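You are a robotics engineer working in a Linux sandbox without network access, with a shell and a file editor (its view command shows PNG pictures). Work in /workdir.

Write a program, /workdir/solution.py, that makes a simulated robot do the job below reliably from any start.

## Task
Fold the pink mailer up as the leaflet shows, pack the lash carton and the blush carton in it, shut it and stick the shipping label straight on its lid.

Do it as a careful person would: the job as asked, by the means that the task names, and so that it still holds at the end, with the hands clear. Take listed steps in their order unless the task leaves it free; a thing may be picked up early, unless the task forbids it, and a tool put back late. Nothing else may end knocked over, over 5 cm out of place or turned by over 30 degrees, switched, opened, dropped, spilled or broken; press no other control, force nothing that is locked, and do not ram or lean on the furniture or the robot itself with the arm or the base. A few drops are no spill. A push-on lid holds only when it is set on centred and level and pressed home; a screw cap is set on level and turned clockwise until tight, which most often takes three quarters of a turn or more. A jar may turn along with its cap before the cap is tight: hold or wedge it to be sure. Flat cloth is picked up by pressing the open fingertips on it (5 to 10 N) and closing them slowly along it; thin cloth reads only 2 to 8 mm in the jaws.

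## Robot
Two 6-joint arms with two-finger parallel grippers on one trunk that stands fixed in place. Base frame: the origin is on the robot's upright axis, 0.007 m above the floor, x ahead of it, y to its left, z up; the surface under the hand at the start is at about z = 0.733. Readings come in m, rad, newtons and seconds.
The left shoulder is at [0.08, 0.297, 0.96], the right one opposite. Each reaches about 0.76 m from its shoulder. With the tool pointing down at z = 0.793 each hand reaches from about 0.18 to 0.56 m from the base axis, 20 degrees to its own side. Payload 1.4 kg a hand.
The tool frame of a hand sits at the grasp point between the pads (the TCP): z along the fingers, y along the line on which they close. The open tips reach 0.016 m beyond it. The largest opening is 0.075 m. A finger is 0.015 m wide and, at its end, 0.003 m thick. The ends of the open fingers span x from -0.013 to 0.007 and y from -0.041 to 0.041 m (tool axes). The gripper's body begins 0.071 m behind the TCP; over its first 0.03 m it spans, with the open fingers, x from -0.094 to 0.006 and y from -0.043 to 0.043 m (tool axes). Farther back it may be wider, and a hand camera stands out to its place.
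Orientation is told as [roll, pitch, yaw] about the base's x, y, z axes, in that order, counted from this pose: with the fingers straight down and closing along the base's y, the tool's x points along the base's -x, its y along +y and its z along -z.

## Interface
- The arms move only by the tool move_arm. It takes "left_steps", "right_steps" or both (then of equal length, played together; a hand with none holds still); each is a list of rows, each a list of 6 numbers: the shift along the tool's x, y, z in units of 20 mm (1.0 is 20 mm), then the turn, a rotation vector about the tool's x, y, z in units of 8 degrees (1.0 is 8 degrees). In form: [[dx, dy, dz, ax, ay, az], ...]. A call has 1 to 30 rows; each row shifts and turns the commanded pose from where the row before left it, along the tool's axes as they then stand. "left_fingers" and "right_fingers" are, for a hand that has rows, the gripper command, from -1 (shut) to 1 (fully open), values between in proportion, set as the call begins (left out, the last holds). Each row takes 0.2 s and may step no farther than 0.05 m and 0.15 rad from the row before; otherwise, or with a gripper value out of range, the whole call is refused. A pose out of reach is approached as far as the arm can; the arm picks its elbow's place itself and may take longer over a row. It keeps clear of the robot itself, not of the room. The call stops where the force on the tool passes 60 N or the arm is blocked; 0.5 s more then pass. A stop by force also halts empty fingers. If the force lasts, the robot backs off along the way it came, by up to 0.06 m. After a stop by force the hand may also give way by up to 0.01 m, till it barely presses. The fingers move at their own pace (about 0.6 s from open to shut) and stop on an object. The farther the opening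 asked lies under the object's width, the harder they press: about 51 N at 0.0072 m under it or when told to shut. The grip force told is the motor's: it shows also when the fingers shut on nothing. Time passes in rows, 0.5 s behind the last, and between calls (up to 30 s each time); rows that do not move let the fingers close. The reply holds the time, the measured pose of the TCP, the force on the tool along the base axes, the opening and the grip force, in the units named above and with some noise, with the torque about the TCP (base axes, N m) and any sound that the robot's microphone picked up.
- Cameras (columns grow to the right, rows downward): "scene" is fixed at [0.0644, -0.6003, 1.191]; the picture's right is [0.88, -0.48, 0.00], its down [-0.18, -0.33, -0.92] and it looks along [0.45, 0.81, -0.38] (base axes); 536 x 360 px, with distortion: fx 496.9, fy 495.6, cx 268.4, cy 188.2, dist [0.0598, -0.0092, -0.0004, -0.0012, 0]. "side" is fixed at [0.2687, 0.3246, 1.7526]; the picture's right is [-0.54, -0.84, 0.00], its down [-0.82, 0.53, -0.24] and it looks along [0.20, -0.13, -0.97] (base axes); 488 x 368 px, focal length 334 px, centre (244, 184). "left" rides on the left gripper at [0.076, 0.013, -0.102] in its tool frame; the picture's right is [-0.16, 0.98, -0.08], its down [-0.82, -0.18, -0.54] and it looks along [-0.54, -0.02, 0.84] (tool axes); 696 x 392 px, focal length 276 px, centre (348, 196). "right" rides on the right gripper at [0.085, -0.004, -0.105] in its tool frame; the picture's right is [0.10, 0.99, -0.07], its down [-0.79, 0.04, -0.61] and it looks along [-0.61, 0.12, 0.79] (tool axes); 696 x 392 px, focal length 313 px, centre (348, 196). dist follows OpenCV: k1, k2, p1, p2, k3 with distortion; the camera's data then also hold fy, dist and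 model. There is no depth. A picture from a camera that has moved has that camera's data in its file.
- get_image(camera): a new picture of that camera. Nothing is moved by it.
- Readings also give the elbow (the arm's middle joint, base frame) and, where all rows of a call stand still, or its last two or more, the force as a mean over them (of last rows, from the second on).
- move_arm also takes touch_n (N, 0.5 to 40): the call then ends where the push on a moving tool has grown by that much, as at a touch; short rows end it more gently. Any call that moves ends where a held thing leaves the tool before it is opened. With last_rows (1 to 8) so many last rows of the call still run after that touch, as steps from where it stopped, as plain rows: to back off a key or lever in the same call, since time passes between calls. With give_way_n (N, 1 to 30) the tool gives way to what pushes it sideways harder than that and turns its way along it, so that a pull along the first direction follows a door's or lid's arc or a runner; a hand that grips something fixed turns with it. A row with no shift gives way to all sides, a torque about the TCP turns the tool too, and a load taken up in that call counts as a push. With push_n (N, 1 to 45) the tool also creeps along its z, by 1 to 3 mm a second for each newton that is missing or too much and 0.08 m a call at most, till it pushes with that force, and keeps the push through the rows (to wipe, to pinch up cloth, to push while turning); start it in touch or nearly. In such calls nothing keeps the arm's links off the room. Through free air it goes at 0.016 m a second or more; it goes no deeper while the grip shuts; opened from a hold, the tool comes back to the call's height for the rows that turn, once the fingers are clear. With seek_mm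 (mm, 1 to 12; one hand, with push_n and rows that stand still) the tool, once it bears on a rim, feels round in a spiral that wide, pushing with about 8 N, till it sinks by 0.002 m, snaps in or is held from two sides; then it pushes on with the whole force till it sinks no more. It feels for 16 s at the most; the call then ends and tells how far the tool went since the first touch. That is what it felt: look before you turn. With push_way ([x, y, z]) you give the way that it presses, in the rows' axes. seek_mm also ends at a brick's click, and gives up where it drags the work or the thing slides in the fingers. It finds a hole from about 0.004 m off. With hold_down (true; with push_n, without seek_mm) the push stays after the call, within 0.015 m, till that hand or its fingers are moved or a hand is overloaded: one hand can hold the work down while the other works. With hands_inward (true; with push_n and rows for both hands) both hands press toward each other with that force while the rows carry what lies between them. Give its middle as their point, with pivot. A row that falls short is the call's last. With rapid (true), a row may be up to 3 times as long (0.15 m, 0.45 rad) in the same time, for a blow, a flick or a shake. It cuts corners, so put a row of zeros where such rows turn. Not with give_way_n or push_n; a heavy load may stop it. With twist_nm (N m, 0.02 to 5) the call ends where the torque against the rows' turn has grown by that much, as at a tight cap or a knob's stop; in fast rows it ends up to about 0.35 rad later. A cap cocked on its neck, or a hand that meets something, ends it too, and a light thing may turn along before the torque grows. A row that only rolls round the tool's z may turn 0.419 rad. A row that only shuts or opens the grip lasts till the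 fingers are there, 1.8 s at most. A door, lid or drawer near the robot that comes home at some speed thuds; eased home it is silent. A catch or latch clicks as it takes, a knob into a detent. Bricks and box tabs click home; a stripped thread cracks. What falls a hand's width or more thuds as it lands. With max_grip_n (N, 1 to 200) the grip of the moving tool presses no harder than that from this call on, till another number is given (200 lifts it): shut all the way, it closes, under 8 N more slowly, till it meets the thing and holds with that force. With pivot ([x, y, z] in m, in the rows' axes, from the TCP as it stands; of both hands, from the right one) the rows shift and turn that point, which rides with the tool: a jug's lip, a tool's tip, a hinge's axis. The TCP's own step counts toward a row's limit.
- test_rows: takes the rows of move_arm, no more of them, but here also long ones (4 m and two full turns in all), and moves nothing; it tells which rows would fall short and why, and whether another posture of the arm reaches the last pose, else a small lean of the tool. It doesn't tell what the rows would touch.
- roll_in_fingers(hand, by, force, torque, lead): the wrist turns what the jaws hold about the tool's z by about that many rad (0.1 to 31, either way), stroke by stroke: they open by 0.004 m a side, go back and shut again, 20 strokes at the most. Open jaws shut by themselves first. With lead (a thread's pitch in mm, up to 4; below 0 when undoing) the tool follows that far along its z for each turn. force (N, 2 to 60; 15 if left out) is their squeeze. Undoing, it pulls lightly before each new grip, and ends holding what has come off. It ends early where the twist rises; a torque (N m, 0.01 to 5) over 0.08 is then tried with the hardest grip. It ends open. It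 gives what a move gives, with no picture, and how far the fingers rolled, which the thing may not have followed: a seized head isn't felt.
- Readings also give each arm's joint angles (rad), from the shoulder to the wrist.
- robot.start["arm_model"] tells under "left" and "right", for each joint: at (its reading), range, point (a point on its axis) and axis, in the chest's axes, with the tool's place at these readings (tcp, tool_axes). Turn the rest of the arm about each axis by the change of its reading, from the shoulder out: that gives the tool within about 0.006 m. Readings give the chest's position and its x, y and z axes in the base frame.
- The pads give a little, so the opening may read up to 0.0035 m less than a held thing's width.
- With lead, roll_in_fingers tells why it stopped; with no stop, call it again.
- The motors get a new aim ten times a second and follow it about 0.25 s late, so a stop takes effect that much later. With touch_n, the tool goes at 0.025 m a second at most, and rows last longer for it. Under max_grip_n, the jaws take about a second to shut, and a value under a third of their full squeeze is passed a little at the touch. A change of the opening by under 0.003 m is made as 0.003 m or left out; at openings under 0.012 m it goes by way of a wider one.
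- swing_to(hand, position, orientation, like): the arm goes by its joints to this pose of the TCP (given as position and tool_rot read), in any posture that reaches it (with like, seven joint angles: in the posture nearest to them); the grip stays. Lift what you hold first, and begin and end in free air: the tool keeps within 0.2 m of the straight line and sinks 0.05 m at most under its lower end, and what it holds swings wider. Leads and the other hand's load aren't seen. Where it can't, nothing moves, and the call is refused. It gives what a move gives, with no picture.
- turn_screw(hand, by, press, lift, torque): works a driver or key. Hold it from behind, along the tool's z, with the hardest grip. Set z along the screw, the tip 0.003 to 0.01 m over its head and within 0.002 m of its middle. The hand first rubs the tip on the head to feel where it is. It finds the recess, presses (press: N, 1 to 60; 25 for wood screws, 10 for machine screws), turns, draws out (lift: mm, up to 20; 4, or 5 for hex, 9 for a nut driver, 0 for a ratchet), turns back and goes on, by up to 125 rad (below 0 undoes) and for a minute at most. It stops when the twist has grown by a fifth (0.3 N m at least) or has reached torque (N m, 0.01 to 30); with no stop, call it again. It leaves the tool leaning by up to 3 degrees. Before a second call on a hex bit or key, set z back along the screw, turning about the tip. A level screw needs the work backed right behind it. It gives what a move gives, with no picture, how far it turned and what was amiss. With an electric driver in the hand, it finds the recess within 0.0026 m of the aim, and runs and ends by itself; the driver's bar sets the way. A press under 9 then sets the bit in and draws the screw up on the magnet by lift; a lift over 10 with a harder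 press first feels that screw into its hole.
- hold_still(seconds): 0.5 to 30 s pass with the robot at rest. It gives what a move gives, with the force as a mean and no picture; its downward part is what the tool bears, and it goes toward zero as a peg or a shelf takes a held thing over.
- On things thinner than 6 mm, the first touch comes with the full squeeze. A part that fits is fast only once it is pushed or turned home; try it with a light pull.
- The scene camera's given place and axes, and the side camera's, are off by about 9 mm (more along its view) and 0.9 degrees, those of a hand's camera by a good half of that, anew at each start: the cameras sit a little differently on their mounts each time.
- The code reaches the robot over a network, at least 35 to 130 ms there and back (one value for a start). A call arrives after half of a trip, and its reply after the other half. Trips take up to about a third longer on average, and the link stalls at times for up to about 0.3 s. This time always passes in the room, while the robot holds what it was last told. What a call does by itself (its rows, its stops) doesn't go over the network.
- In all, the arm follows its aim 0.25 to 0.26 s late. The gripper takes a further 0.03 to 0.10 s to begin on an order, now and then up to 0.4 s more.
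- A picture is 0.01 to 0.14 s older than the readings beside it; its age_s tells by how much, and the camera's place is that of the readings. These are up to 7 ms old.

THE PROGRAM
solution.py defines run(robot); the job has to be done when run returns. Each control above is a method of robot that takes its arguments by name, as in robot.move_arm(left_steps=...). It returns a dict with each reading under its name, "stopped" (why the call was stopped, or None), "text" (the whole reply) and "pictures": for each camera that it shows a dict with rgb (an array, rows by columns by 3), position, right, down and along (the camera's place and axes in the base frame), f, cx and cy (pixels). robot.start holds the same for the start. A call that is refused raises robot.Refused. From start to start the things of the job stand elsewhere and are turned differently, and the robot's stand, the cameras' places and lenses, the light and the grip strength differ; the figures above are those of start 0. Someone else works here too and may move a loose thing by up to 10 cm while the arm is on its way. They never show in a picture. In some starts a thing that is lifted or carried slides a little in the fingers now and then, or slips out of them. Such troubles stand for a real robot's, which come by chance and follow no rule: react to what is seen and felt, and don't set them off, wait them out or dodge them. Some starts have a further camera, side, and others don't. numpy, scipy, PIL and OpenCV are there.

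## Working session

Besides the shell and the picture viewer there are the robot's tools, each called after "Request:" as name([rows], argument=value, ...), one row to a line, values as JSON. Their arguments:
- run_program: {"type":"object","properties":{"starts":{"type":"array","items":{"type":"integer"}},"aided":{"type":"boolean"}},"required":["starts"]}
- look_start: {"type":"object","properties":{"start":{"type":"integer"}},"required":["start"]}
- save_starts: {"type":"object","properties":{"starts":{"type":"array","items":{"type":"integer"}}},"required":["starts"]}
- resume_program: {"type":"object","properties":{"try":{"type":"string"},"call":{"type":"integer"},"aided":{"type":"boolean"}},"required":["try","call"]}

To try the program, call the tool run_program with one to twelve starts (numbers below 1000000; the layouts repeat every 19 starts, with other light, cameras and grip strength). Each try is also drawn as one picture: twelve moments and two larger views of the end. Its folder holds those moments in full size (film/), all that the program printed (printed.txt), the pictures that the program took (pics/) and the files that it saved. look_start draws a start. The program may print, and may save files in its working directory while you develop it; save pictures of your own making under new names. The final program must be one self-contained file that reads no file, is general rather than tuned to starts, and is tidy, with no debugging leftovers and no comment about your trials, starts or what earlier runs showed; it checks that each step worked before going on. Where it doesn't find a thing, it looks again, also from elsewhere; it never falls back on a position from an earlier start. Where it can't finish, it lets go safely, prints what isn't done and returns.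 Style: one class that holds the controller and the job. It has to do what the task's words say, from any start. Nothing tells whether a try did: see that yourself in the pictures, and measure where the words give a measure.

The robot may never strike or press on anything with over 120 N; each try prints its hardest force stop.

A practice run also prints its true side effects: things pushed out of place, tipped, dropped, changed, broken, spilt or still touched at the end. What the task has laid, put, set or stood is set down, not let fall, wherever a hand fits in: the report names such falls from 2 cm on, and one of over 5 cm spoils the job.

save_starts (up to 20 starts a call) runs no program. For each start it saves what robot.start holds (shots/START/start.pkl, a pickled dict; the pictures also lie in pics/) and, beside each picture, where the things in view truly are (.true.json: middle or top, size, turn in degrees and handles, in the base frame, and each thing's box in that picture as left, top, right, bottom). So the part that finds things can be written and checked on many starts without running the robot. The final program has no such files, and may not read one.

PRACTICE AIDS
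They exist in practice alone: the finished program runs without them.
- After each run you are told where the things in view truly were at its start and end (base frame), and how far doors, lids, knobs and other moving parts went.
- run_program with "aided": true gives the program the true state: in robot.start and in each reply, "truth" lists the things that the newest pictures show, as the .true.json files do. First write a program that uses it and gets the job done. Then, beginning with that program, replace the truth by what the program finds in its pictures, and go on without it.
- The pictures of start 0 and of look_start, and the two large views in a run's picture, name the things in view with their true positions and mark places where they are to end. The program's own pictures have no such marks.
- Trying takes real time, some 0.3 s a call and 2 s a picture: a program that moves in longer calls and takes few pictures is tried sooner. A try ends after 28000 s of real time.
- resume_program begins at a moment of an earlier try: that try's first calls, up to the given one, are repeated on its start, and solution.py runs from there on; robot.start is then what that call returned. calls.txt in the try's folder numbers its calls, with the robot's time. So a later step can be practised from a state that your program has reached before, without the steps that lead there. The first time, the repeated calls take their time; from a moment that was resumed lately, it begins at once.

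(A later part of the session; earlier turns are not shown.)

```bash
cd /workdir
python3 - <<'E'
s=open('src/e_fold.py').read()
a=s.index("        self.move(**{hand: [held(15, 55)"); b=s.index("        astride = lambda")
s=s[:a]+'''        self.move(**{hand: [held(a, 18, 1.5) for a in (26, 45, 62, 78, 78)]}); status(self, "raised", hand); snap(self, "f")
        self.move(**{hand: [held(60, 9, 0.7), held(44, 0)]})
        self.let_go(hand, (-35, -15, 35), 24); status(self, "off", hand)

    def roll_side(self, hand):
        point = lambda *a: self.on_strip(hand, *a)
        self.move(fingers={hand: 0}, speed=200, **{hand: [point(24, 0, 85, 45), point(24, 0, 45, 45)]}); status(self, "at", hand); snap(self, "f")
        self.move(**{hand: [point(a, 12, 35, 60 - a / 2.2, 1.5) for a in (40, 55, 70, 90)]}); status(self, "up", hand); snap(self, "f")
        self.move(fingers={hand: 64}, **{hand: [point(90, 12, 37, 18, 1.8, g) for g in (10, 37, 64)]}); status(self, "open", hand)
        self.move(**{hand: [point(90, a, 42, 18, 4, 64) for a in (30, 55)]}); status(self, 55, hand); snap(self, "f")
        self.move(**{hand: [point(90, a, 42, 12, 4, 64) for a in (80, 105)]}); status(self, 105, hand); snap(self, "f")
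'''+s[b:]
s=s.replace("held = lambda outer, ridge: self.on_strip(hand, outer, ridge, 36, 90 - outer - ridge, z=CARD / 2)","held = lambda outer, ridge, pull=0: self.on_strip(hand, outer, ridge, 36, 90 - outer - ridge, pull, z=CARD / 2)")
s=s.replace("""def point(angle, pull=0, gap=4, up=0):
            frame = folded({wall: np.interp(angle, (0, 30, 90, 135), (self.angles[wall], 90, 88, 74)), name: angle})[name]""","""def point(angle, pull=0, gap=4, up=0):
            frame = folded({wall: np.interp(angle, (0, 30, 90, 135), (self.angles[wall], 90, 84, 70)), name: angle})[name]""")
s=s.replace("[point(115, 2.5), point(140, 3.5), point(142, 3.5), point(142, 3.5)]","[point(120, 2.5)] + [point(150, 2.5)] * 3").replace("[point(120, 1.5), point(95, 0.5), point(70), point(60, gap=14)]","[point(125, 1), point(100, up=8), point(75, up=14), point(60, gap=14, up=16)]")
open('src/e_fold.py','w').write(s)
E
./build.sh dev/e10.py dev/chain.py
```

```text
(no output)
```

Request:
resume_program(try="049_start9", call=75, aided=true)

```text
start 9: the program ran to its end; ended at 202 s after 38 calls; force stops 0; side effects: order box is still touched; picture: runs/051_start9/film.png
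truly, at the start (base frame, m): pink mailer middle [0.439, 0.037, 0.74], turned -90.0 degrees; lash carton middle [0.579, 0.375, 0.748], turned 176.0 degrees; pink mailer inside top [0.443, 0.037, 0.742], turned -90.0 degrees; blush carton middle [0.628, 0.262, 0.748], turned -131.0 degrees; shipping label middle [0.562, -0.211, 0.814], turned -124.0 degrees; pink mailer right front ear middle [0.353, -0.083, 0.74], turned to -0.0 degrees (shut 90.0, open 0.0); pink mailer right outer wall middle [0.44, -0.093, 0.74], turned to -0.0 degrees (shut 90.0, open 0.0); pink mailer right wall top middle [0.44, -0.128, 0.74], turned to 0.0 degrees (shut 90.0, open 0.0); pink mailer right inner wall middle [0.44, -0.162, 0.74], turned to 0.0 degrees (shut 90.0, open 0.0); pink mailer front wall middle [0.352, 0.037, 0.74], turned to 0.0 degrees (shut 90.0, open 0.0); pink mailer right back ear middle [0.526, -0.083, 0.74], turned to 0.0 degrees (shut 90.0, open 0.0); pink mailer back wall middle [0.528, 0.037, 0.74], turned to -0.0 degrees (shut 90.0, open 0.0); pink mailer left front ear middle [0.353, 0.157, 0.74], turned to -0.0 degrees (shut 90.0, open 0.0); label feeder middle [0.596, -0.234, 0.776], turned -124.0 degrees; pink mailer left outer wall middle [0.439, 0.167, 0.74], turned to -0.0 degrees (shut 90.0, open 0.0); pink mailer right lid wing middle [0.614, -0.073, 0.74], turned to 0.0 degrees (shut 90.0, open 0.0)
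truly, at the end (base frame, m): pink mailer middle [0.449, 0.029, 0.74], turned -91.0 degrees; lash carton middle [0.579, 0.375, 0.748], turned 176.0 degrees; pink mailer inside top [0.453, 0.029, 0.742], turned -91.0 degrees; blush carton middle [0.628, 0.262, 0.748], turned -131.0 degrees; shipping label middle [0.562, -0.211, 0.814], turned -124.0 degrees; pink mailer left inner wall middle [0.45, 0.147, 0.816], turned to 60.0 degrees (shut 90.0, open 0.0); pink mailer front wall middle [0.387, 0.03, 0.771], turned to 80.0 degrees (shut 90.0, open 0.0); pink mailer left front ear middle [0.413, 0.126, 0.775], turned to 85.9 degrees (shut 90.0, open 0.0); pink mailer left wall top middle [0.451, 0.169, 0.792], turned to 28.2 degrees (shut 90.0, open 0.0); pink mailer right outer wall middle [0.447, -0.101, 0.741], turned to 0.2 degrees (shut 90.0, open 0.0); pink mailer right front ear middle [0.385, -0.09, 0.77], turned to -0.8 degrees (shut 90.0, open 0.0); pink mailer left outer wall middle [0.45, 0.148, 0.765], turned to 49.6 degrees (shut 90.0, open 0.0); pink mailer back wall middle [0.516, 0.028, 0.77], turned to 69.4 degrees (shut 90.0, open 0.0); pink mailer left back ear middle [0.495, 0.132, 0.777], turned to 70.3 degrees (shut 90.0, open 0.0); pink mailer right back ear middle [0.515, -0.092, 0.769], turned to -1.4 degrees (shut 90.0, open 0.0); pink mailer left lid wing middle [0.545, 0.138, 0.853], turned to 8.2 degrees (shut 90.0, open 0.0)
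truly, parts that move: pink mailer right front ear turns from 90 (shut) to 0 (open) degrees: -0 at the start, -0.9 to -0 on the way, -0.8 at the end; pink mailer right outer wall turns from 90 (shut) to 0 (open) degrees: -0 at the start, -0 to 2.2 on the way, 0.2 at the end; pink mailer right wall top turns from 90 (shut) to 0 (open) degrees: 0 at the start, -0.4 to 0.9 on the way, 0.9 at the end; pink mailer right inner wall turns from 90 (shut) to 0 (open) degrees: 0 at the start, 0 to 0.8 on the way, 0.8 at the end; pink mailer front wall turns from 90 (shut) to 0 (open) degrees: 0 at the start, 0 to 91.8 on the way, 80 at the end; pink mailer right back ear turns from 90 (shut) to 0 (open) degrees: 0 at the start, -1.4 to 0 on the way, -1.4 at the end; pink mailer back wall turns from 90 (shut) to 0 (open) degrees: -0 at the start, -0 to 76.3 on the way, 69.4 at the end; pink mailer left front ear turns from 90 (shut) to 0 (open) degrees: -0 at the start, -0 to 165.7 on the way, 85.9 at the end
```

```bash
cd /workdir && ./last.sh | sed 's/ llw=.//'
```

```text
## runs/051_start9
resumed /workdir/runs/049_start9/state_74_hold.pkl
[75 136.2] at l[-136 -83 17] F[-3 -3 2] w0.0 box[0 0 0] -0 bw=76 fw=80
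[76 138.2] 90 l[-98 -28 25] F[-3 -4 1] w0.0 box[1 4 0] -3 bw=75 fw=92 lbe=8 lfe=90
[77 140.0] 140 l[-63 -42 26] F[-0 1 0] w0.0 box[1 4 0] -3 bw=75 fw=68 lbe=8 lfe=166
[78 141.4] off l[-127 -32 36] F[ 2 4 -1] w0.0 box[1 4 0] -3 bw=75 fw=68 lbe=8 lfe=86
[80 146.6] at l[-154 91 27] F[-4 -1 3] w0.0 box[1 5 0] -3 bw=74 fw=68 lfe=86
[81 148.4] 90 l[-93 22 34] F[-2 -2 1] w0.0 box[1 5 0] -3 bw=76 fw=68 lbe=96 lfe=86
[82 150.3] 140 l[-68 49 36] F[-1 -3 -0] w0.0 box[1 5 0] -3 bw=64 fw=68 lbe=136 lfe=86
[83 151.7] off l[-125 30 42] F[ 1 2 -1] w0.0 box[1 5 0] -3 bw=64 fw=68 lbe=70 lfe=86
[85 153.3] seen box[1 5 0] -3 bw=64 fw=68 lbe=70 lfe=86
[86 159.0] in l[-98 103 129] F[-1 4 -1] w60.3 box[ 0 -0 0] -0 bw=64 fw=68 lbe=70 lfe=86
[87 162.3] up l[-142 80 158] F[ 2 -7 0] w60.3 box[ 0 -0 0] -0 bw=76 fw=68 lbe=70 lfe=86
[88 162.3] seen box[ 0 -0 0] -0 bw=76 fw=68 lbe=70 lfe=86
== state 88 lears
[90 169.6] pinch r[-32 -61 39] F[ 1 -0 1] w2.2 box[3 3 1] 0 bw=73 fw=80 lbe=70 lfe=86
[91 170.9] lifted r[-21 -75 54] F[-7 3 -3] w2.2 box[12 0 14] 0 tilt5 bw=73 fw=61 lbe=70 lfe=86
[92 172.3] under l[-184 -13 77] F[ 1 1 -3] w75.0 r[-21 -76 53] F[-0 -0 -1] w2.2 box[12 0 15] 1 tilt5 bw=73 fw=61 lbe=70 lfe=86 low=5
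[93 173.4] half l[-195 -12 65] F[ 1 -2 1] w34.4 r[-19 -76 53] F[ 0 0 -0] w2.2 box[15 -1 14] -0 tilt5 bw=73 fw=61 lbe=70 lfe=86 liw=4 low=6 lwt=4
[94 175.2] held l[-194 -10 52] F[-1 1 1] w2.0 r[-27 -59 40] F[ 8 -5 -0] w2.2 box[10 2 3] 0 tilt1 bw=73 fw=87 lbe=70 lfe=86 liw=17 low=12 lwt=14
[96 182.5] hold r[ 43 -12 9] F[ 6 -5 23] w0.0 box[10 1 0] 1 bw=73 fw=80 lbe=70 lfe=86 liw=16 low=12 lwt=13
[97 185.3] raised l[-116 -9 114] F[-3 -2 3] w2.0 box[10 1 0] 1 bw=70 fw=80 lbe=74 lfe=86 liw=19 low=56 lwt=23
[99 189.1] off l[-207 -28 107] F[ 2 -2 -1] w23.9 box[10 2 0] 0 bw=70 fw=80 lfe=86 liw=6 low=24 lwt=9
[100 189.1] seen box[10 2 0] 0 bw=70 fw=80 lfe=86 liw=6 low=24 lwt=9
== state 100 lstart
[101 190.5] at l[-203 -8 49] F[-1 2 -1] w0.0 box[0 0 0] -0 bw=70 fw=80 lbe=70 lfe=86 liw=6 low=24 lwt=9
[102 192.3] up l[-92 -13 110] F[-3 -2 -2] w0.0 box[0 0 0] -0 bw=69 fw=80 lbe=88 lfe=89 liw=10 low=86 lwt=13
[103 193.5] open l[-114 -12 102] F[-0 1 0] w63.6 box[0 0 0] -0 bw=69 fw=80 lbe=89 lfe=89 liw=12 low=89 lwt=15
[104 194.5] 55 l[-88 -15 89] F[-2 0 3] w63.6 box[0 0 0] -0 bw=69 fw=80 lbe=97 lfe=99 liw=20 low=92 lwt=33
[105 195.7] 105 l[-81 -16 56] F[2 3 2] w63.8 box[0 0 0] -0 bw=69 fw=80 lbe=98 lfe=92 liw=54 low=90 lwt=52
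[106 196.9] 50 l[-74 -13 45] F[-1 -1 4] w49.8 box[0 0 0] -0 bw=69 fw=80 lbe=89 lfe=89 liw=85 low=88 lwt=42
[107 197.9] 38 l[-79 -12 44] F[ 1 -0 8] w38.9 box[0 0 0] -0 bw=69 fw=80 lbe=92 lfe=90 liw=100 low=90 lwt=34
[108 199.2] 24 l[-82 -13 44] F[-5 -7 12] w29.5 box[0 0 0] -0 bw=69 fw=80 lbe=89 lfe=89 liw=112 low=90 lwt=29
[109 200.4] 10 l[-84 -12 44] F[-0 -4 17] w29.4 box[-0 1 0] -0 bw=69 fw=80 lbe=89 lfe=89 liw=112 low=90 lwt=29
[110 202.0] off l[-92 -14 98] F[ 0 -1 -3] w40.5 box[-0 1 0] -0 bw=69 fw=80 lbe=70 lfe=86 liw=60 low=50 lwt=28
[111 202.0] seen box[-0 1 0] -0 bw=69 fw=80 lbe=70 lfe=86 liw=60 low=50 lwt=28
== state 111 lside
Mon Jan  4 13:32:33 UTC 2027
```

```bash
cd /workdir
python3 - <<'E'
s=open('src/e_fold.py').read()
a=s.index("    def right_back_wall"); b=s.index("    def on_front_wall")
s=s[:a]+'''    def hold_by_ear(self, hand):
        """Pinches a back ear and presses it on the floor, which holds the box down and its back wall upright."""
        def point(wall, ear, back=0, press=0):
            frame = folded({"back": wall, "left back ear": ear})["left back ear"]
            along = unit(frame[:3, :3] @ [np.tan((38 + (wall - 90) * 0.5) * DEG), -1, 0])
            return self.near(hand, carry(frame, (-95 - 40, 56.5 + 26, CARD / 2)) - back * along, along, frame[:3, :3] @ [-1, 0, 0], (0, 0, -press))
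        self.move(fingers={hand: 44}, speed=200, **{hand: [point(66, 72, 75), point(66, 72, 45), point(66, 72)]})
        self.grip(hand); status(self, "ear", hand)
        self.move(**{hand: [point(80, 80, 0, 2), point(93, 88, 0, 4), point(93, 88, 0, 16)]}); status(self, "ear down", hand); snap(self, "f")

'''+s[b:]
s=s.replace("self.hold_down(holder, -50, -12, slant(32, 35), slant(90, -92), 20, 80); status(self, \"hold\", holder)","self.hold_by_ear(holder)")
a=s.index("        astride = lambda")
s=s[:a]+'''        astride = lambda z, gap, press=0: self.near(hand, (-100 + gap / 2, -12, z), (0, 0.55, -1), push=(0, 0, -press))
        self.move(fingers={hand: 54}, **{hand: [astride(38, 52, 5)] * 2}); status(self, 54, hand)
        self.move(fingers={hand: 0}, squeeze=10, speed=30, **{hand: [astride(28, 34, 7), astride(22, 10, 7)]}); status(self, "soft", hand); snap(self, "f")
        self.move(fingers={hand: 0}, squeeze=200, **{hand: [astride(22, 10, 7)] * 2}); status(self, "hard", hand); snap(self, "f")
        self.move(fingers={hand: 40}, **{hand: [astride(22, 10)] * 2 + [astride(100, 10)]}); status(self, "off", hand)

'''
s=s.replace("z=-3, pitch=0.45","z=-3, pitch=0.55")
open('src/e_fold.py','w').write(s)
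s=open('dev/e10.py').read()
s=s.replace(",relocate(j),j.right_back_wall())\n",")\n    yield 'rears',lambda:(hold('left'),j.fold_ear('right','front'),j.fold_ear('right','back'),j.let_go('left',(0,-10,110)))\n")
open('dev/e10.py','w').write(s)
E
./m.sh hold n=9 k=3| tail -n +10 | sed 's/ llw=.//'
```

```text
[13 120.7] seen  bw=61 fw=75 lbe=79 lfe=78 | 
[14 124.4] hold l[-22 -19 6] F[-1 1 22] w0.0  bw=61 fw=75 lbe=79 lfe=78 | 
[15 126.7] at r[137 -83 13] F[ 3 -2 2] w0.0  bw=62 fw=75 lbe=78 lfe=78 | 
[16 128.6] 90 r[ 97 -27 22] F[ 3 -6 1] w0.0  bw=62 fw=89 lbe=78 lfe=78 rfe=94 |  R.fing>right_front_ear:4 L.slider>front:3 R.tip>right_front_ear:3
[17 130.3] 140 r[ 77 -38 23] F[ 5 -1 2] w0.0  bw=62 fw=76 lbe=78 lfe=78 rfe=140 |  R.tip>right_front_ear:4
[18 131.6] off r[125 -31 36] F[-2 4 -1] w0.0  bw=62 fw=76 lbe=78 lfe=78 rfe=79 |  R.tip>right_front_ear:3
[20 136.6] at r[152 92 17] F[ 5 -3 4] w0.0  bw=62 fw=75 lbe=78 lfe=78 rbe=-8 rfe=79 |  R.tip>right_back_ear:3 R.fing>right_back_ear:1
[21 138.3] 90 r[102 22 29] F[ 3 -1 -2] w0.0  bw=69 fw=75 lbe=78 lfe=78 rbe=89 rfe=79 |  R.fing>right_back_ear:3 R.tip>right_back_ear:5
[22 140.0] 140 r[70 47 33] F[ 3 -5 1] w0.0  bw=54 fw=75 lbe=78 lfe=78 rbe=138 rfe=79 |  R.tip>right_back_ear:3
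[23 141.3] off r[125 30 41] F[-2 3 -1] w0.0  bw=62 fw=75 lbe=78 lfe=77 rbe=77 rfe=79 |  R.tip>right_back_ear:1
[26 145.1] seen  bw=62 fw=75 lbe=78 lfe=77 rbe=77 rfe=78 | 
[28 150.1] pinch r[-32 -63 39] F[ 0 -0 1] w1.0 box[1 1 2] -0 tilt1 bw=69 fw=80 lbe=77 lfe=77 rbe=76 rfe=78 | R.pad>front:35
[29 151.2] lifted r[-24 -76 57] F[-2 2 -1] w0.7 box[12 -6 21] -3 tilt4 bw=69 fw=57 lbe=77 lfe=77 rbe=75 rfe=78 | R.pad>front:36 R.fing>front:11
[30 152.5] under l[-189 -11 77] F[-1 0 -3] w75.0 r[-22 -77 57] F[ 1 -0 -1] w0.7 box[13 -8 28] -3 tilt2 bw=70 fw=59 lbe=77 lfe=77 rbe=75 rfe=78 | R.fing>front:14 R.pad>front:40 L.pad>left_inner:3 L.tip>left_inner:11
[31 153.4] half l[-194 -13 65] F[ 2 -2 2] w34.0 r[-25 -76 58] F[-0 -0 -1] w2.5 box[ 11 -10 30] -3 tilt4 bw=68 fw=57 lbe=77 lfe=77 rbe=75 rfe=78 | R.fing>front:10 R.pad>front:38 R.fin>front:22
[32 155.1] held l[-192 -10 51] F[-3 3 -0] w0.0 r[-33 -60 40] F[ 6 -6 -0] w2.5 box[-0 -2 13] 0 tilt6 bw=68 fw=80 lbe=77 lfe=77 low=3 rbe=75 rfe=78 | R.pad>front:60 R.fin>front:22
[35 160.6] ear r[108 35 46] F[0 0 2] w1.7 box[ 19 -35 24] 11 tilt25 bw=64 fw=79 lbe=76 lfe=76 rbe=81 rfe=77 | L.tip>left_inner:1 R.pad>right_back_ear:19
[36 162.9] ear down r[98 16 25] F[ 0 2 16] w2.5 box[-1 2 -0] -3 bw=92 fw=79 lbe=76 lfe=76 rbe=84 rfe=75 | R.pad>right_back_ear:20 R.fin>right_front_ear:11 R.fin>right_wing:1
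[37 165.6] raised l[-101 -12 107] F[-4 -2 -1] w0.0 box[-0 6 0] -6 bw=94 fw=79 lbe=76 lfe=76 l=-4 rbe=82 rfe=70 | R.fin>right_front_ear:11 R.pad>right_back_ear:20 R.fin>right_wing:2
[39 169.0] off l[-207 -29 107] F[ 3 0 -3] w24.0 box[1 9 0] -8 bw=95 fw=79 lbe=76 lfe=75 l=-6 rbe=81 rfe=64 rlw=-3 | R.fin>right_front_ear:9 R.fin>right_wing:3 R.pad>right_back_ear:20
[40 169.0] seen box[1 9 0] -8 bw=95 fw=79 lbe=76 lfe=75 l=-6 rbe=81 rfe=64 rlw=-3 | 
took 6 s
```

```bash
cd /workdir && sed -i 's/(-95 - 40, 56.5 + 26, CARD \/ 2)/(-95 - 38, 56.5 + 34, CARD \/ 2)/; s/np.tan((38 + (wall - 90) \* 0.5)/np.tan((42 + (wall - 90) * -0.7)/' src/e_fold.py && ./m.sh rears n=9 k=1 | tail -n 7 | sed 's/ llw=.//'
```

```text
[6 155.1] held l[-196 -9 50] F[-4 2 0] w2.4 r[-26 -58 39] F[ 7 -6 -0] w2.5 box[11 -0 14] -2 tilt7 bw=70 fw=82 lbe=77 lfe=77 liw=26 low=11 lwt=12 rbe=75 rfe=78 | R.pad>front:27 L.pad>left_inner:24
[9 160.8] ear r[118 41 47] F[ 2 -1 0] w2.5 box[16 1 2] -1 tilt2 bw=71 fw=81 lbe=77 lfe=77 liw=24 low=8 lwt=10 rbe=73 rfe=78 | L.pad>left_inner:12 R.pad>right_back_ear:17
[10 162.5] ear down r[110 25 36] F[ 3 1 17] w2.3 box[15 0 1] -2 tilt1 bw=89 fw=81 lbe=76 lfe=77 liw=24 low=8 lwt=10 rbe=90 rfe=77 | R.pad>right_back_ear:28 L.pad>left_inner:12
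[11 165.2] raised l[-125 -18 103] F[-8 -4 1] w2.3 box[14 -1 -0] -1 bw=95 fw=81 lbe=88 lfe=77 liw=45 low=43 lwt=12 l=-7 rbe=91 rfe=77 | R.pad>right_back_ear:28 L.pad>left_inner:15 R.fin>lid:2
[13 168.6] off l[-208 -29 107] F[ 3 0 -3] w24.0 box[15 1 -0] -2 bw=95 fw=80 lbe=88 lfe=76 liw=19 low=18 l=-6 rbe=89 rfe=77 | R.fin>lid:2 R.pad>right_back_ear:29 L.pad>left_inner:21 R.fin>right_wing:1
[14 168.6] seen box[15 1 -0] -2 bw=95 fw=80 lbe=88 lfe=76 liw=19 low=18 l=-6 rbe=89 rfe=77 | 
took 3 s
```

Request:
resume_program(try="049_start9", call=75, aided=true)

```text
start 9: the program ran to its end; ended at 223 s after 51 calls; force stops 0; side effects: order box right back ear is still touched; order box right side is still touched; order box left side is still touched; order box left inner is still touched; order box right front ear is still touched; picture: runs/052_start9/film.png
truly, at the start (base frame, m): pink mailer middle [0.439, 0.037, 0.74], turned -90.0 degrees; lash carton middle [0.579, 0.375, 0.748], turned 176.0 degrees; pink mailer inside top [0.443, 0.037, 0.742], turned -90.0 degrees; blush carton middle [0.628, 0.262, 0.748], turned -131.0 degrees; shipping label middle [0.562, -0.211, 0.814], turned -124.0 degrees; pink mailer right front ear middle [0.353, -0.083, 0.74], turned to -0.0 degrees (shut 90.0, open 0.0); pink mailer right outer wall middle [0.44, -0.093, 0.74], turned to -0.0 degrees (shut 90.0, open 0.0); pink mailer right wall top middle [0.44, -0.128, 0.74], turned to 0.0 degrees (shut 90.0, open 0.0); pink mailer right inner wall middle [0.44, -0.162, 0.74], turned to 0.0 degrees (shut 90.0, open 0.0); pink mailer front wall middle [0.352, 0.037, 0.74], turned to 0.0 degrees (shut 90.0, open 0.0); pink mailer right back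 ear middle [0.526, -0.083, 0.74], turned to 0.0 degrees (shut 90.0, open 0.0); pink mailer back wall middle [0.528, 0.037, 0.74], turned to -0.0 degrees (shut 90.0, open 0.0); pink mailer left front ear middle [0.353, 0.157, 0.74], turned to -0.0 degrees (shut 90.0, open 0.0); label feeder middle [0.596, -0.234, 0.776], turned -124.0 degrees; pink mailer left outer wall middle [0.439, 0.167, 0.74], turned to -0.0 degrees (shut 90.0, open 0.0); pink mailer right lid wing middle [0.614, -0.073, 0.74], turned to 0.0 degrees (shut 90.0, open 0.0)
truly, at the end (base frame, m): pink mailer middle [0.403, 0.057, 0.78], turned -93.0 degrees; lash carton middle [0.579, 0.375, 0.748], turned 176.0 degrees; pink mailer inside top [0.408, 0.057, 0.78], turned -93.0 degrees; blush carton middle [0.628, 0.262, 0.748], turned -131.0 degrees; shipping label middle [0.562, -0.211, 0.814], turned -124.0 degrees; pink mailer left inner wall middle [0.418, 0.123, 0.837], turned to 111.6 degrees (shut 90.0, open 0.0); pink mailer left front ear middle [0.382, 0.145, 0.836], turned to 89.4 degrees (shut 90.0, open 0.0); pink mailer left outer wall middle [0.416, 0.148, 0.827], turned to 89.4 degrees (shut 90.0, open 0.0); pink mailer right back ear middle [0.471, -0.067, 0.768], turned to 0.8 degrees (shut 90.0, open 0.0); pink mailer left wall top middle [0.424, 0.141, 0.86], turned to 27.0 degrees (shut 90.0, open 0.0); pink mailer right outer wall middle [0.397, -0.071, 0.758], turned to 2.3 degrees (shut 90.0, open 0.0); pink mailer left back ear middle [0.464, 0.143, 0.821], turned to 89.2 degrees (shut 90.0, open 0.0); pink mailer right wall top middle [0.395, -0.105, 0.754], turned to 3.7 degrees (shut 90.0, open 0.0); pink mailer right front ear middle [0.369, -0.051, 0.802], turned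 to 66.8 degrees (shut 90.0, open 0.0); pink mailer front wall middle [0.352, 0.052, 0.824], turned to 82.4 degrees (shut 90.0, open 0.0); pink mailer right inner wall middle [0.394, -0.14, 0.753], turned to 3.2 degrees (shut 90.0, open 0.0)
truly, parts that move: pink mailer right front ear turns from 90 (shut) to 0 (open) degrees: -0 at the start, -0.9 to 158.7 on the way, 66.8 at the end; pink mailer right outer wall turns from 90 (shut) to 0 (open) degrees: -0 at the start, -0 to 2.3 on the way, 2.3 at the end; pink mailer right wall top turns from 90 (shut) to 0 (open) degrees: 0 at the start, -0.4 to 3.7 on the way, 3.7 at the end; pink mailer right inner wall turns from 90 (shut) to 0 (open) degrees: 0 at the start, 0 to 3.2 on the way, 3.2 at the end; pink mailer front wall turns from 90 (shut) to 0 (open) degrees: 0 at the start, 0 to 92.4 on the way, 82.4 at the end; pink mailer right back ear turns from 90 (shut) to 0 (open) degrees: 0 at the start, -9.3 to 0.9 on the way, 0.8 at the end; pink mailer back wall turns from 90 (shut) to 0 (open) degrees: -0 at the start, -0 to 75.8 on the way, 62.4 at the end; pink mailer left front ear turns from 90 (shut) to 0 (open) degrees: -0 at the start, -0 to 166.9 on the way, 89.4 at the end
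```

```bash
cd /workdir && ./last.sh | sed 's/ llw=.//' | tail -n +12
```

```text
== state 85 lears
[87 157.5] seen box[ 0 -0 0] 0 lbe=70 lfe=86
[88 161.4] hold l[-14 -18 10] F[-2 -3 25] w0.0 box[0 0 0] -0 bw=63 fw=68 lbe=70 lfe=86
[89 163.8] at r[145 -81 9] F[ 4 -2 4] w0.0 box[-1 1 0] -0 bw=64 fw=70 lbe=70 lfe=86 rfe=3
[90 166.0] 90 r[ 95 -30 23] F[ 2 -4 1] w0.0 box[-1 1 0] -0 bw=64 fw=87 lbe=70 lfe=86 rfe=94
[91 167.8] 140 r[ 66 -44 22] F[ 1 1 -1] w0.0 box[-1 1 0] -0 bw=64 fw=72 lbe=70 lfe=86 rfe=159
[92 169.2] off r[126 -31 33] F[-2 4 -2] w0.0 box[-1 1 0] -0 bw=64 fw=72 lbe=70 lfe=86 rfe=82
[94 174.5] at r[153 95 19] F[ 7 -4 4] w0.0 box[-1 1 0] 0 bw=61 fw=72 lbe=70 lfe=86 rbe=-9 rfe=82
[95 176.3] 90 r[91 21 31] F[ 0 -0 -3] w0.0 box[-1 2 0] 0 bw=61 fw=72 lbe=70 lfe=86 rfe=82
[96 178.1] 140 r[65 53 38] F[ 0 -2 0] w0.0 box[-1 2 0] 0 bw=61 fw=72 lbe=70 lfe=86 rfe=82
[97 179.5] off r[130 30 38] F[-1 1 -0] w0.0 box[-1 2 0] 1 bw=61 fw=72 lbe=70 lfe=86 rfe=82
[100 183.5] seen box[-1 2 0] 1 bw=61 fw=72 lbe=70 lfe=86 rfe=82
== state 100 rears
[102 189.2] pinch r[-32 -63 40] F[0 1 2] w2.2 box[0 1 0] 0 bw=61 fw=80 lbe=70 lfe=86 rfe=82
[103 190.5] lifted r[-21 -76 53] F[-5 3 -1] w2.2 box[ 9 0 13] 1 tilt5 bw=61 fw=61 lbe=70 lfe=86 rfe=82
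[104 191.9] under l[-184 -14 78] F[-1 -1 -2] w74.8 r[-21 -76 52] F[-1 0 -1] w2.2 box[ 9 0 13] 1 tilt5 bw=61 fw=61 lbe=70 lfe=86 liw=3 low=7 lwt=4 rfe=82
[105 192.9] half l[-195 -14 65] F[ 2 -3 -0] w34.2 r[-21 -76 52] F[-2 0 -1] w2.2 box[ 9 0 13] 1 tilt5 bw=61 fw=61 lbe=70 lfe=86 liw=5 low=8 lwt=5 rfe=82
[106 194.7] held l[-191 -15 49] F[-3 -1 1] w2.1 r[-24 -55 42] F[ 9 -5 2] w2.2 box[9 8 8] 2 tilt4 bw=61 fw=89 lbe=70 lfe=86 liw=17 low=12 lwt=14 rfe=82
[109 201.0] ear r[106 38 47] F[0 0 1] w0.0 box[ 9 12 4] 3 tilt2 bw=62 lfe=86 liw=17 low=10 lwt=14 rfe=82
[110 202.8] ear down r[100 15 15] F[-1 4 9] w0.0 box[ 17 -16 2] -2 tilt1 bw=62 fw=92 lfe=87 liw=16 low=10 lwt=13 rfe=93
[111 205.6] raised l[-103 -17 111] F[-3 -5 2] w2.2 box[ 22 -16 1] -4 bw=62 fw=92 lbe=73 lfe=88 liw=19 low=60 lwt=17 rfe=96
[113 209.4] off l[-207 -29 109] F[ 0 3 -3] w24.1 box[ 23 -22 0] -3 bw=62 fw=92 liw=7 lwt=5 rfe=96
[114 209.4] seen box[ 23 -22 0] -3 bw=62 fw=92 liw=7 lwt=5 rfe=96
== state 114 lstart
[115 210.7] at l[-204 -10 49] F[-1 0 1] w0.0 box[ 0 -0 0] 0 bw=62 fw=92 lfe=87 liw=7 low=26 lwt=5 rfe=96
[116 212.5] up l[-91 -14 107] F[-2 -2 0] w0.0 box[ 0 -1 0] 0 bw=62 fw=92 lbe=89 lfe=89 liw=10 low=88 lwt=9 rfe=95
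[117 213.7] open l[-114 -13 102] F[1 1 0] w64.4 box[ 0 -1 0] 1 bw=62 fw=92 lbe=90 lfe=90 liw=13 low=90 lwt=11 rfe=95
[118 214.7] 55 l[-90 -15 87] F[-4 -1 3] w64.4 box[ 0 -2 0] 1 bw=62 fw=92 lbe=93 lfe=90 liw=22 low=90 lwt=35 rfe=95
[119 215.7] 105 l[-84 -14 56] F[-1 -2 5] w64.5 box[ 0 -2 0] 1 bw=62 fw=92 lbe=97 lfe=90 liw=55 low=90 lwt=52 rfe=95
[120 217.6] 54 l[-73 -13 34] F[-1 -2 2] w54.3 box[ 0 -2 0] 1 bw=62 fw=81 lbe=88 lfe=89 liw=98 low=88 lwt=32 rfe=82
[121 220.0] soft l[-72 -12 25] F[4 0 5] w47.3 box[ 0 -2 0] 1 bw=62 fw=81 lbe=89 lfe=89 liw=107 low=89 lwt=30 rfe=82
[122 221.1] hard l[-77 -11 24] F[ 4 -1 5] w44.7 box[-4 -2 0] -0 bw=62 fw=81 lbe=90 lfe=89 liw=112 low=90 lwt=28 rfe=82
[123 223.4] off l[-109 -27 79] F[ 1 2 -6] w45.5 box[-39 -24 40] 0 tilt17 fw=82 lbe=89 lfe=89 liw=112 low=89 lwt=27 rfe=67 riw=3 rwt=4
[124 223.4] seen box[-39 -24 40] 0 tilt17 fw=82 lbe=89 lfe=89 liw=112 low=89 lwt=27 rfe=67 riw=3 rwt=4
== state 124 lside
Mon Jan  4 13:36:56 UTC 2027
```

```bash
cd /workdir && cat t15.py && cat > t16.py <<'E'
from opt import *
def make(x):
    S=[]
    for B,h in((BX(440,50,0),'left'),(BX(440,50,0),'right')):
        j=J(B); n=h+' back ear'
        for wall,a,gap in((61,0,14),(77,0,14),(72,30,4),(76,60,4),(74,90,4),(66,120,4),(62,145,4)):
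            p=[np.interp(a,(0,60,135),x[i::3]) for i in range(3)]
            f=folded({'back':wall,'left back ear':a})['left back ear']
            sp=j.near(h,carry(f,(-135,80,-gap)),slant(*p[:2]),slant(90,p[2]),f[:3,:3]@[0,0,2.5*(a>0)])
            S.append((B,{h:sp,OTHER[h]:j.near(OTHER[h],(-20,-20,5),slant(28,55),slant(90,-92),(0,0,-20))},{'back':wall,'front':72,n:a,h+' front ear':84},{h:[n]} if a else None))
    return S
show(make(np.array([46,60,-172,43,44,-173,40,24,-174])))
x=optimise(make,[50,10,-100,48,25,-130,40,24,-170],[4,10,15]*3,iters=12,pop=20)
E
python3 t16.py
```

```text
from opt import *
Bs=[('left',BX(435,40,0)),('left',BX(445,130,10)),('right',BX(430,120,-20)),('right',BX(440,60,0))]
A={'front':80,'back':78}
def earspot(j,h,wall,a,o,F=3):
    w=1 if wall=='back' else -1; fr=folded({**A,f'left {wall} ear':a})[f'left {wall} ear']
    return j.near(h,carry(fr,(-95-38,w*90,-4)),slant(o[0],o[1]),slant(90,o[2]),fr[:3,:3]@[0,0,F])
def hold(j,h,x,p=(0,0,0)): return j.near(OTHER[h],(x[0],x[1],4),slant(x[2],x[3]),slant(90,x[4]),(0,0,-20))
if __name__=='__main__':
  for x0 in ([-40,0,35,40,-100],[-40,0,25,20,-160]): H=optimise(lambda x:[(B,{OTHER[h]:hold(J(B),h,x)},{**A,'left outer':90*(h=='right'),'left top':90*(h=='right'),'left inner':90*(h=='right')},None,None,[('work',B@pose((-SIDE[h]*110,0,150)),np.array([90,60,120]))]) for h,B in Bs],x0,[15,8,8,20,30],pen=lambda x:max(0,-x[0]-55))
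  for wall in('front','back'):
    def make(x): return [(B,{h:earspot(J(B),h,wall,a,x[:3]+(x[3:]-x[:3])*a/135),OTHER[h]:hold(J(B),h,H)},{**A,f'{h} {wall} ear':a},{h:[f'{h} {wall} ear']}) for h,B in Bs for a in(0,60,135)]
    optimise(make,[25,30,-135]*2,[10,25,30]*2,iters=8,pen=lambda x:abs(x[2]-x[5])*.05)
  r finger>right back ear -1@8, l finger>left back ear -1@1, r slider>right front ear 5@7, l slider>left front ear 5@0, l stiff 12@2, l finger>left wing 12@1
[60, -1, -118, 49, 33, -137, 37, 15, -171] 3
  l finger>left back ear 7@0, r finger>right back ear 7@7, r slider>table 13@7, l slider>table 13@0, l slider>left wing 14@2, r slider>right wing 14@9
```

```bash
cd /workdir && python3 - <<'E'
s=open('src/e_fold.py').read()
a=s.index("    def fold_ear"); b=s.index("    def hold_by_ear")
s=s[:a]+'''    def fold_ear(self, hand, wall):
        way, name = 1 if wall == "back" else -1, f"left {wall} ear"
        keys = ((self.angles[wall], 54, 5, -112), (78, 49, 30, -135), (64, 38, 20, -172)) if way > 0 else (
            (self.angles[wall], 34, 50, -130), (90, 33, 30, -120), (72, 32, 5, -110))

        def point(angle, pull=0, gap=4, up=0, radius=39):
            tilt, lean, heading, camera = (np.interp(angle, (0, 55, 135), values) for values in zip(*keys))
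            frame = folded({wall: tilt, name: angle})[name]
            return self.near(hand, carry(frame, (-95 - radius, way * (81 + 2 * way), -gap)) + [0, 0, up], slant(lean, heading), slant(90, camera), frame[:3, :3] @ [pull / 4, 0, pull])
        self.move(fingers={hand: 0}, speed=200, **{hand: [point(0, 0, 18, 60, 95), point(0, 0, 18, 6, 75), point(0, 0, 18, 4)]}); status(self, "at", hand)
        self.move(speed=100, **{hand: [point(a, 2.5) for a in (15, 40, 65, 90)]}); status(self, 90, hand)
        self.move(speed=100, **{hand: [point(120, 2.5)] + [point(150, 2.5)] * 3}); status(self, 140, hand); snap(self, "t")
        self.move(**{hand: [point(125, 1), point(100, up=8), point(75, up=14), point(60, gap=14, up=16)]}); status(self, "off", hand)
        self.let_go(hand, (-70, 0, 30))

'''+s[b:]
open('src/e_fold.py','w').write(s)
E
./m.sh lears n=9 k=1 | tail -n 7 | sed 's/ llw=.//'
```

```text
[7 131.4] off r[125 -32 40] F[-2 4 -0] w0.0  bw=62 fw=73 lbe=78 lfe=78 rfe=79 |  R.tip>right_front_ear:3
[9 135.0] at r[150 115 64] F[ 6 2 12] w0.0  bw=62 fw=73 lbe=78 lfe=78 rfe=79 |  R.slider>label_feeder:65
[10 137.7] 90 r[91 25 41] F[ 1 -1 -2] w0.0  bw=62 fw=73 lbe=78 lfe=78 rfe=79 |  R.slider>label_feeder:21
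[11 139.6] 140 r[67 56 40] F[ 2 -3 0] w0.0  bw=62 fw=73 lbe=78 lfe=78 rfe=79 | 
[12 141.7] off r[126 38 52] F[-1 0 2] w0.0  bw=62 fw=73 lbe=78 lfe=77 rfe=78 | 
[15 145.5] seen  bw=63 fw=73 lbe=78 lfe=77 rfe=78 | 
took 2 s
```

Request:
resume_program(try="052_start9", call=87, aided=true)

```text
start 9: the program ran to its end; ended at 225 s after 40 calls; force stops 0; side effects: order box right back ear is still touched; order box right side is still touched; order box left side is still touched; order box left inner is still touched; order box right front ear is still touched; picture: runs/053_start9/film.png
truly, at the start (base frame, m): pink mailer middle [0.439, 0.037, 0.74], turned -90.0 degrees; lash carton middle [0.579, 0.375, 0.748], turned 176.0 degrees; pink mailer inside top [0.443, 0.037, 0.742], turned -90.0 degrees; blush carton middle [0.628, 0.262, 0.748], turned -131.0 degrees; shipping label middle [0.562, -0.211, 0.814], turned -124.0 degrees; pink mailer right front ear middle [0.353, -0.083, 0.74], turned to -0.0 degrees (shut 90.0, open 0.0); pink mailer right outer wall middle [0.44, -0.093, 0.74], turned to -0.0 degrees (shut 90.0, open 0.0); pink mailer right wall top middle [0.44, -0.128, 0.74], turned to 0.0 degrees (shut 90.0, open 0.0); pink mailer right inner wall middle [0.44, -0.162, 0.74], turned to 0.0 degrees (shut 90.0, open 0.0); pink mailer front wall middle [0.352, 0.037, 0.74], turned to 0.0 degrees (shut 90.0, open 0.0); pink mailer right back ear middle [0.526, -0.083, 0.74], turned to 0.0 degrees (shut 90.0, open 0.0); pink mailer back wall middle [0.528, 0.037, 0.74], turned to -0.0 degrees (shut 90.0, open 0.0); pink mailer left front ear middle [0.353, 0.157, 0.74], turned to -0.0 degrees (shut 90.0, open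 0.0); label feeder middle [0.596, -0.234, 0.776], turned -124.0 degrees; pink mailer left outer wall middle [0.439, 0.167, 0.74], turned to -0.0 degrees (shut 90.0, open 0.0); pink mailer right lid wing middle [0.614, -0.073, 0.74], turned to 0.0 degrees (shut 90.0, open 0.0)
truly, at the end (base frame, m): pink mailer middle [0.403, 0.056, 0.779], turned -93.0 degrees; lash carton middle [0.579, 0.375, 0.748], turned 176.0 degrees; pink mailer inside top [0.407, 0.056, 0.78], turned -93.0 degrees; blush carton middle [0.628, 0.262, 0.748], turned -131.0 degrees; shipping label middle [0.535, -0.194, 0.779], turned -123.0 degrees; pink mailer left inner wall middle [0.416, 0.122, 0.836], turned to 112.2 degrees (shut 90.0, open 0.0); pink mailer left front ear middle [0.379, 0.144, 0.836], turned to 89.4 degrees (shut 90.0, open 0.0); pink mailer left outer wall middle [0.414, 0.148, 0.827], turned to 89.5 degrees (shut 90.0, open 0.0); pink mailer right back ear middle [0.468, -0.067, 0.77], turned to 0.7 degrees (shut 90.0, open 0.0); pink mailer left wall top middle [0.421, 0.14, 0.859], turned to 26.7 degrees (shut 90.0, open 0.0); pink mailer right outer wall middle [0.397, -0.072, 0.757], turned to 2.3 degrees (shut 90.0, open 0.0); pink mailer left back ear middle [0.458, 0.143, 0.821], turned to 89.3 degrees (shut 90.0, open 0.0); pink mailer right wall top middle [0.396, -0.106, 0.753], turned to 3.8 degrees (shut 90.0, open 0.0); pink mailer right front ear middle [0.368, -0.053, 0.801], turned to 66.7 degrees (shut 90.0, open 0.0); pink mailer front wall middle [0.35, 0.051, 0.822], turned to 82.0 degrees (shut 90.0, open 0.0); pink mailer right inner wall middle [0.395, -0.141, 0.752], turned to 3.3 degrees (shut 90.0, open 0.0)
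truly, parts that move: pink mailer right front ear turns from 90 (shut) to 0 (open) degrees: -0 at the start, -0.9 to 157.9 on the way, 66.7 at the end; pink mailer right outer wall turns from 90 (shut) to 0 (open) degrees: -0 at the start, -0 to 2.3 on the way, 2.3 at the end; pink mailer right wall top turns from 90 (shut) to 0 (open) degrees: 0 at the start, -0.4 to 3.8 on the way, 3.8 at the end; pink mailer right inner wall turns from 90 (shut) to 0 (open) degrees: 0 at the start, 0 to 3.3 on the way, 3.3 at the end; pink mailer front wall turns from 90 (shut) to 0 (open) degrees: 0 at the start, 0 to 92.2 on the way, 82 at the end; pink mailer right back ear turns from 90 (shut) to 0 (open) degrees: 0 at the start, -1.4 to 0.8 on the way, 0.7 at the end; pink mailer back wall turns from 90 (shut) to 0 (open) degrees: -0 at the start, -0 to 75.8 on the way, 69.2 at the end; pink mailer left front ear turns from 90 (shut) to 0 (open) degrees: -0 at the start, -0 to 166.9 on the way, 89.4 at the end
```

```bash
cd /workdir && ./last.sh | sed 's/ llw=.//' | tail -n +8
```

```text
[92 169.9] off r[125 -32 37] F[-2 4 -3] w0.0 box[-1 1 0] 0 bw=64 fw=69 lbe=70 lfe=86 rfe=82
[94 173.7] at r[159 107 56] F[ 6 -1 8] w0.0 box[-1 1 0] -0 bw=64 fw=69 lbe=70 lfe=86 rfe=82
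[95 176.5] 90 r[92 29 47] F[ 2 -2 1] w0.0 box[-2 1 0] -0 bw=76 fw=69 lbe=70 lfe=86 rfe=82
[96 178.5] 140 r[69 58 41] F[ 1 -2 1] w0.0 box[-2 1 0] -0 bw=76 fw=69 lbe=70 lfe=86 rfe=82
[97 180.7] off r[128 38 49] F[ 1 -1 0] w0.0 box[-2 1 0] 0 bw=76 fw=69 lbe=70 lfe=86 rfe=82
[100 184.7] seen box[-1 1 0] -0 bw=76 fw=69 lbe=70 lfe=86 rfe=82
== state 100 rears
[102 190.9] pinch r[-32 -62 40] F[-1 0 1] w2.2 box[-1 2 1] 1 bw=73 fw=80 lbe=70 lfe=86 rfe=82
[103 192.1] lifted r[-20 -76 52] F[ 0 0 -1] w2.2 box[ 8 0 12] 1 tilt5 bw=73 fw=61 lbe=70 lfe=86 rfe=82
[104 193.5] under l[-184 -14 77] F[-1 2 -5] w74.8 r[-20 -76 52] F[-2 1 -2] w2.2 box[ 8 0 12] 1 tilt5 bw=73 fw=61 lbe=70 lfe=86 liw=3 low=7 lwt=4 rfe=82
[105 194.5] half l[-195 -13 65] F[ 2 -5 1] w34.2 r[-20 -76 52] F[-0 -0 -1] w2.2 box[ 8 0 12] 1 tilt5 bw=73 fw=61 lbe=70 lfe=86 liw=5 low=8 lwt=5 rfe=82
[106 196.3] held l[-191 -15 49] F[-2 -2 1] w2.1 r[-23 -55 42] F[ 9 -6 0] w2.2 box[8 9 9] 2 tilt5 bw=73 fw=90 lbe=70 lfe=86 liw=17 low=12 lwt=15 rfe=81
[109 202.9] ear r[107 37 46] F[ 1 -1 0] w0.0 box[ 9 12 5] 4 tilt3 bw=73 lfe=86 liw=17 low=10 lwt=14 rfe=81
[110 204.7] ear down r[97 22 21] F[-0 2 11] w0.0 box[14 -8 2] 0 tilt1 bw=73 fw=92 liw=16 low=10 lwt=13 rfe=93
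[111 207.6] raised l[-106 -20 108] F[-3 -3 3] w2.1 box[ 24 -20 1] -4 bw=70 lbe=74 lfe=86 liw=21 low=55 lwt=20 rfe=82
[113 211.3] off l[-208 -29 108] F[ 1 0 -2] w24.1 box[ 25 -22 0] -2 bw=70 fw=81 liw=6 lwt=6 rfe=82
[114 211.3] seen box[ 25 -22 0] -2 bw=70 fw=81 liw=6 lwt=6 rfe=82
== state 114 lstart
[115 212.7] at l[-205 -10 48] F[-2 0 1] w0.0 box[-0 0 0] -0 bw=70 fw=81 liw=6 low=24 lwt=6 rfe=82
[116 214.4] up l[-92 -13 107] F[-2 0 -1] w0.0 box[ 0 -1 0] 1 bw=70 lbe=88 lfe=89 liw=11 low=86 lwt=12 rfe=82
[117 215.7] open l[-114 -12 101] F[ 1 -0 2] w64.4 box[ 0 -1 0] 1 bw=70 lbe=89 lfe=89 liw=13 low=89 lwt=13 rfe=82
[118 216.7] 55 l[-89 -15 87] F[-2 -2 2] w64.4 box[ 0 -2 0] 1 bw=70 lbe=98 lfe=102 liw=22 low=92 lwt=32 rfe=82
[119 217.7] 105 l[-84 -15 55] F[-1 -1 5] w64.5 box[ 0 -2 0] 1 bw=69 fw=80 lbe=101 lfe=99 liw=57 low=92 lwt=50 rfe=82
[120 219.4] 54 l[-70 -13 34] F[2 1 2] w54.0 box[ 0 -2 0] 1 bw=69 fw=80 lbe=89 lfe=89 liw=93 low=88 lwt=37 rfe=82
[121 221.2] soft l[-72 -13 25] F[ 4 -1 9] w48.2 box[ 0 -2 0] 1 bw=69 fw=80 lbe=89 lfe=89 liw=105 low=89 lwt=32 rfe=82
[122 222.2] hard l[-77 -11 24] F[ 3 -2 4] w44.5 box[-3 -2 0] 0 bw=69 fw=80 lbe=89 lfe=89 liw=112 low=90 lwt=28 rfe=82
[123 224.5] off l[-110 -28 79] F[ 0 1 -6] w45.4 box[-40 -23 39] 1 tilt16 fw=82 lbe=89 lfe=89 liw=112 low=90 lwt=26 rfe=67 riw=3 rwt=4
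[124 224.5] seen box[-40 -23 39] 1 tilt16 fw=82 lbe=89 lfe=89 liw=112 low=90 lwt=27 rfe=67 riw=3 rwt=4
== state 124 lside
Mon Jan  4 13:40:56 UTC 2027
```

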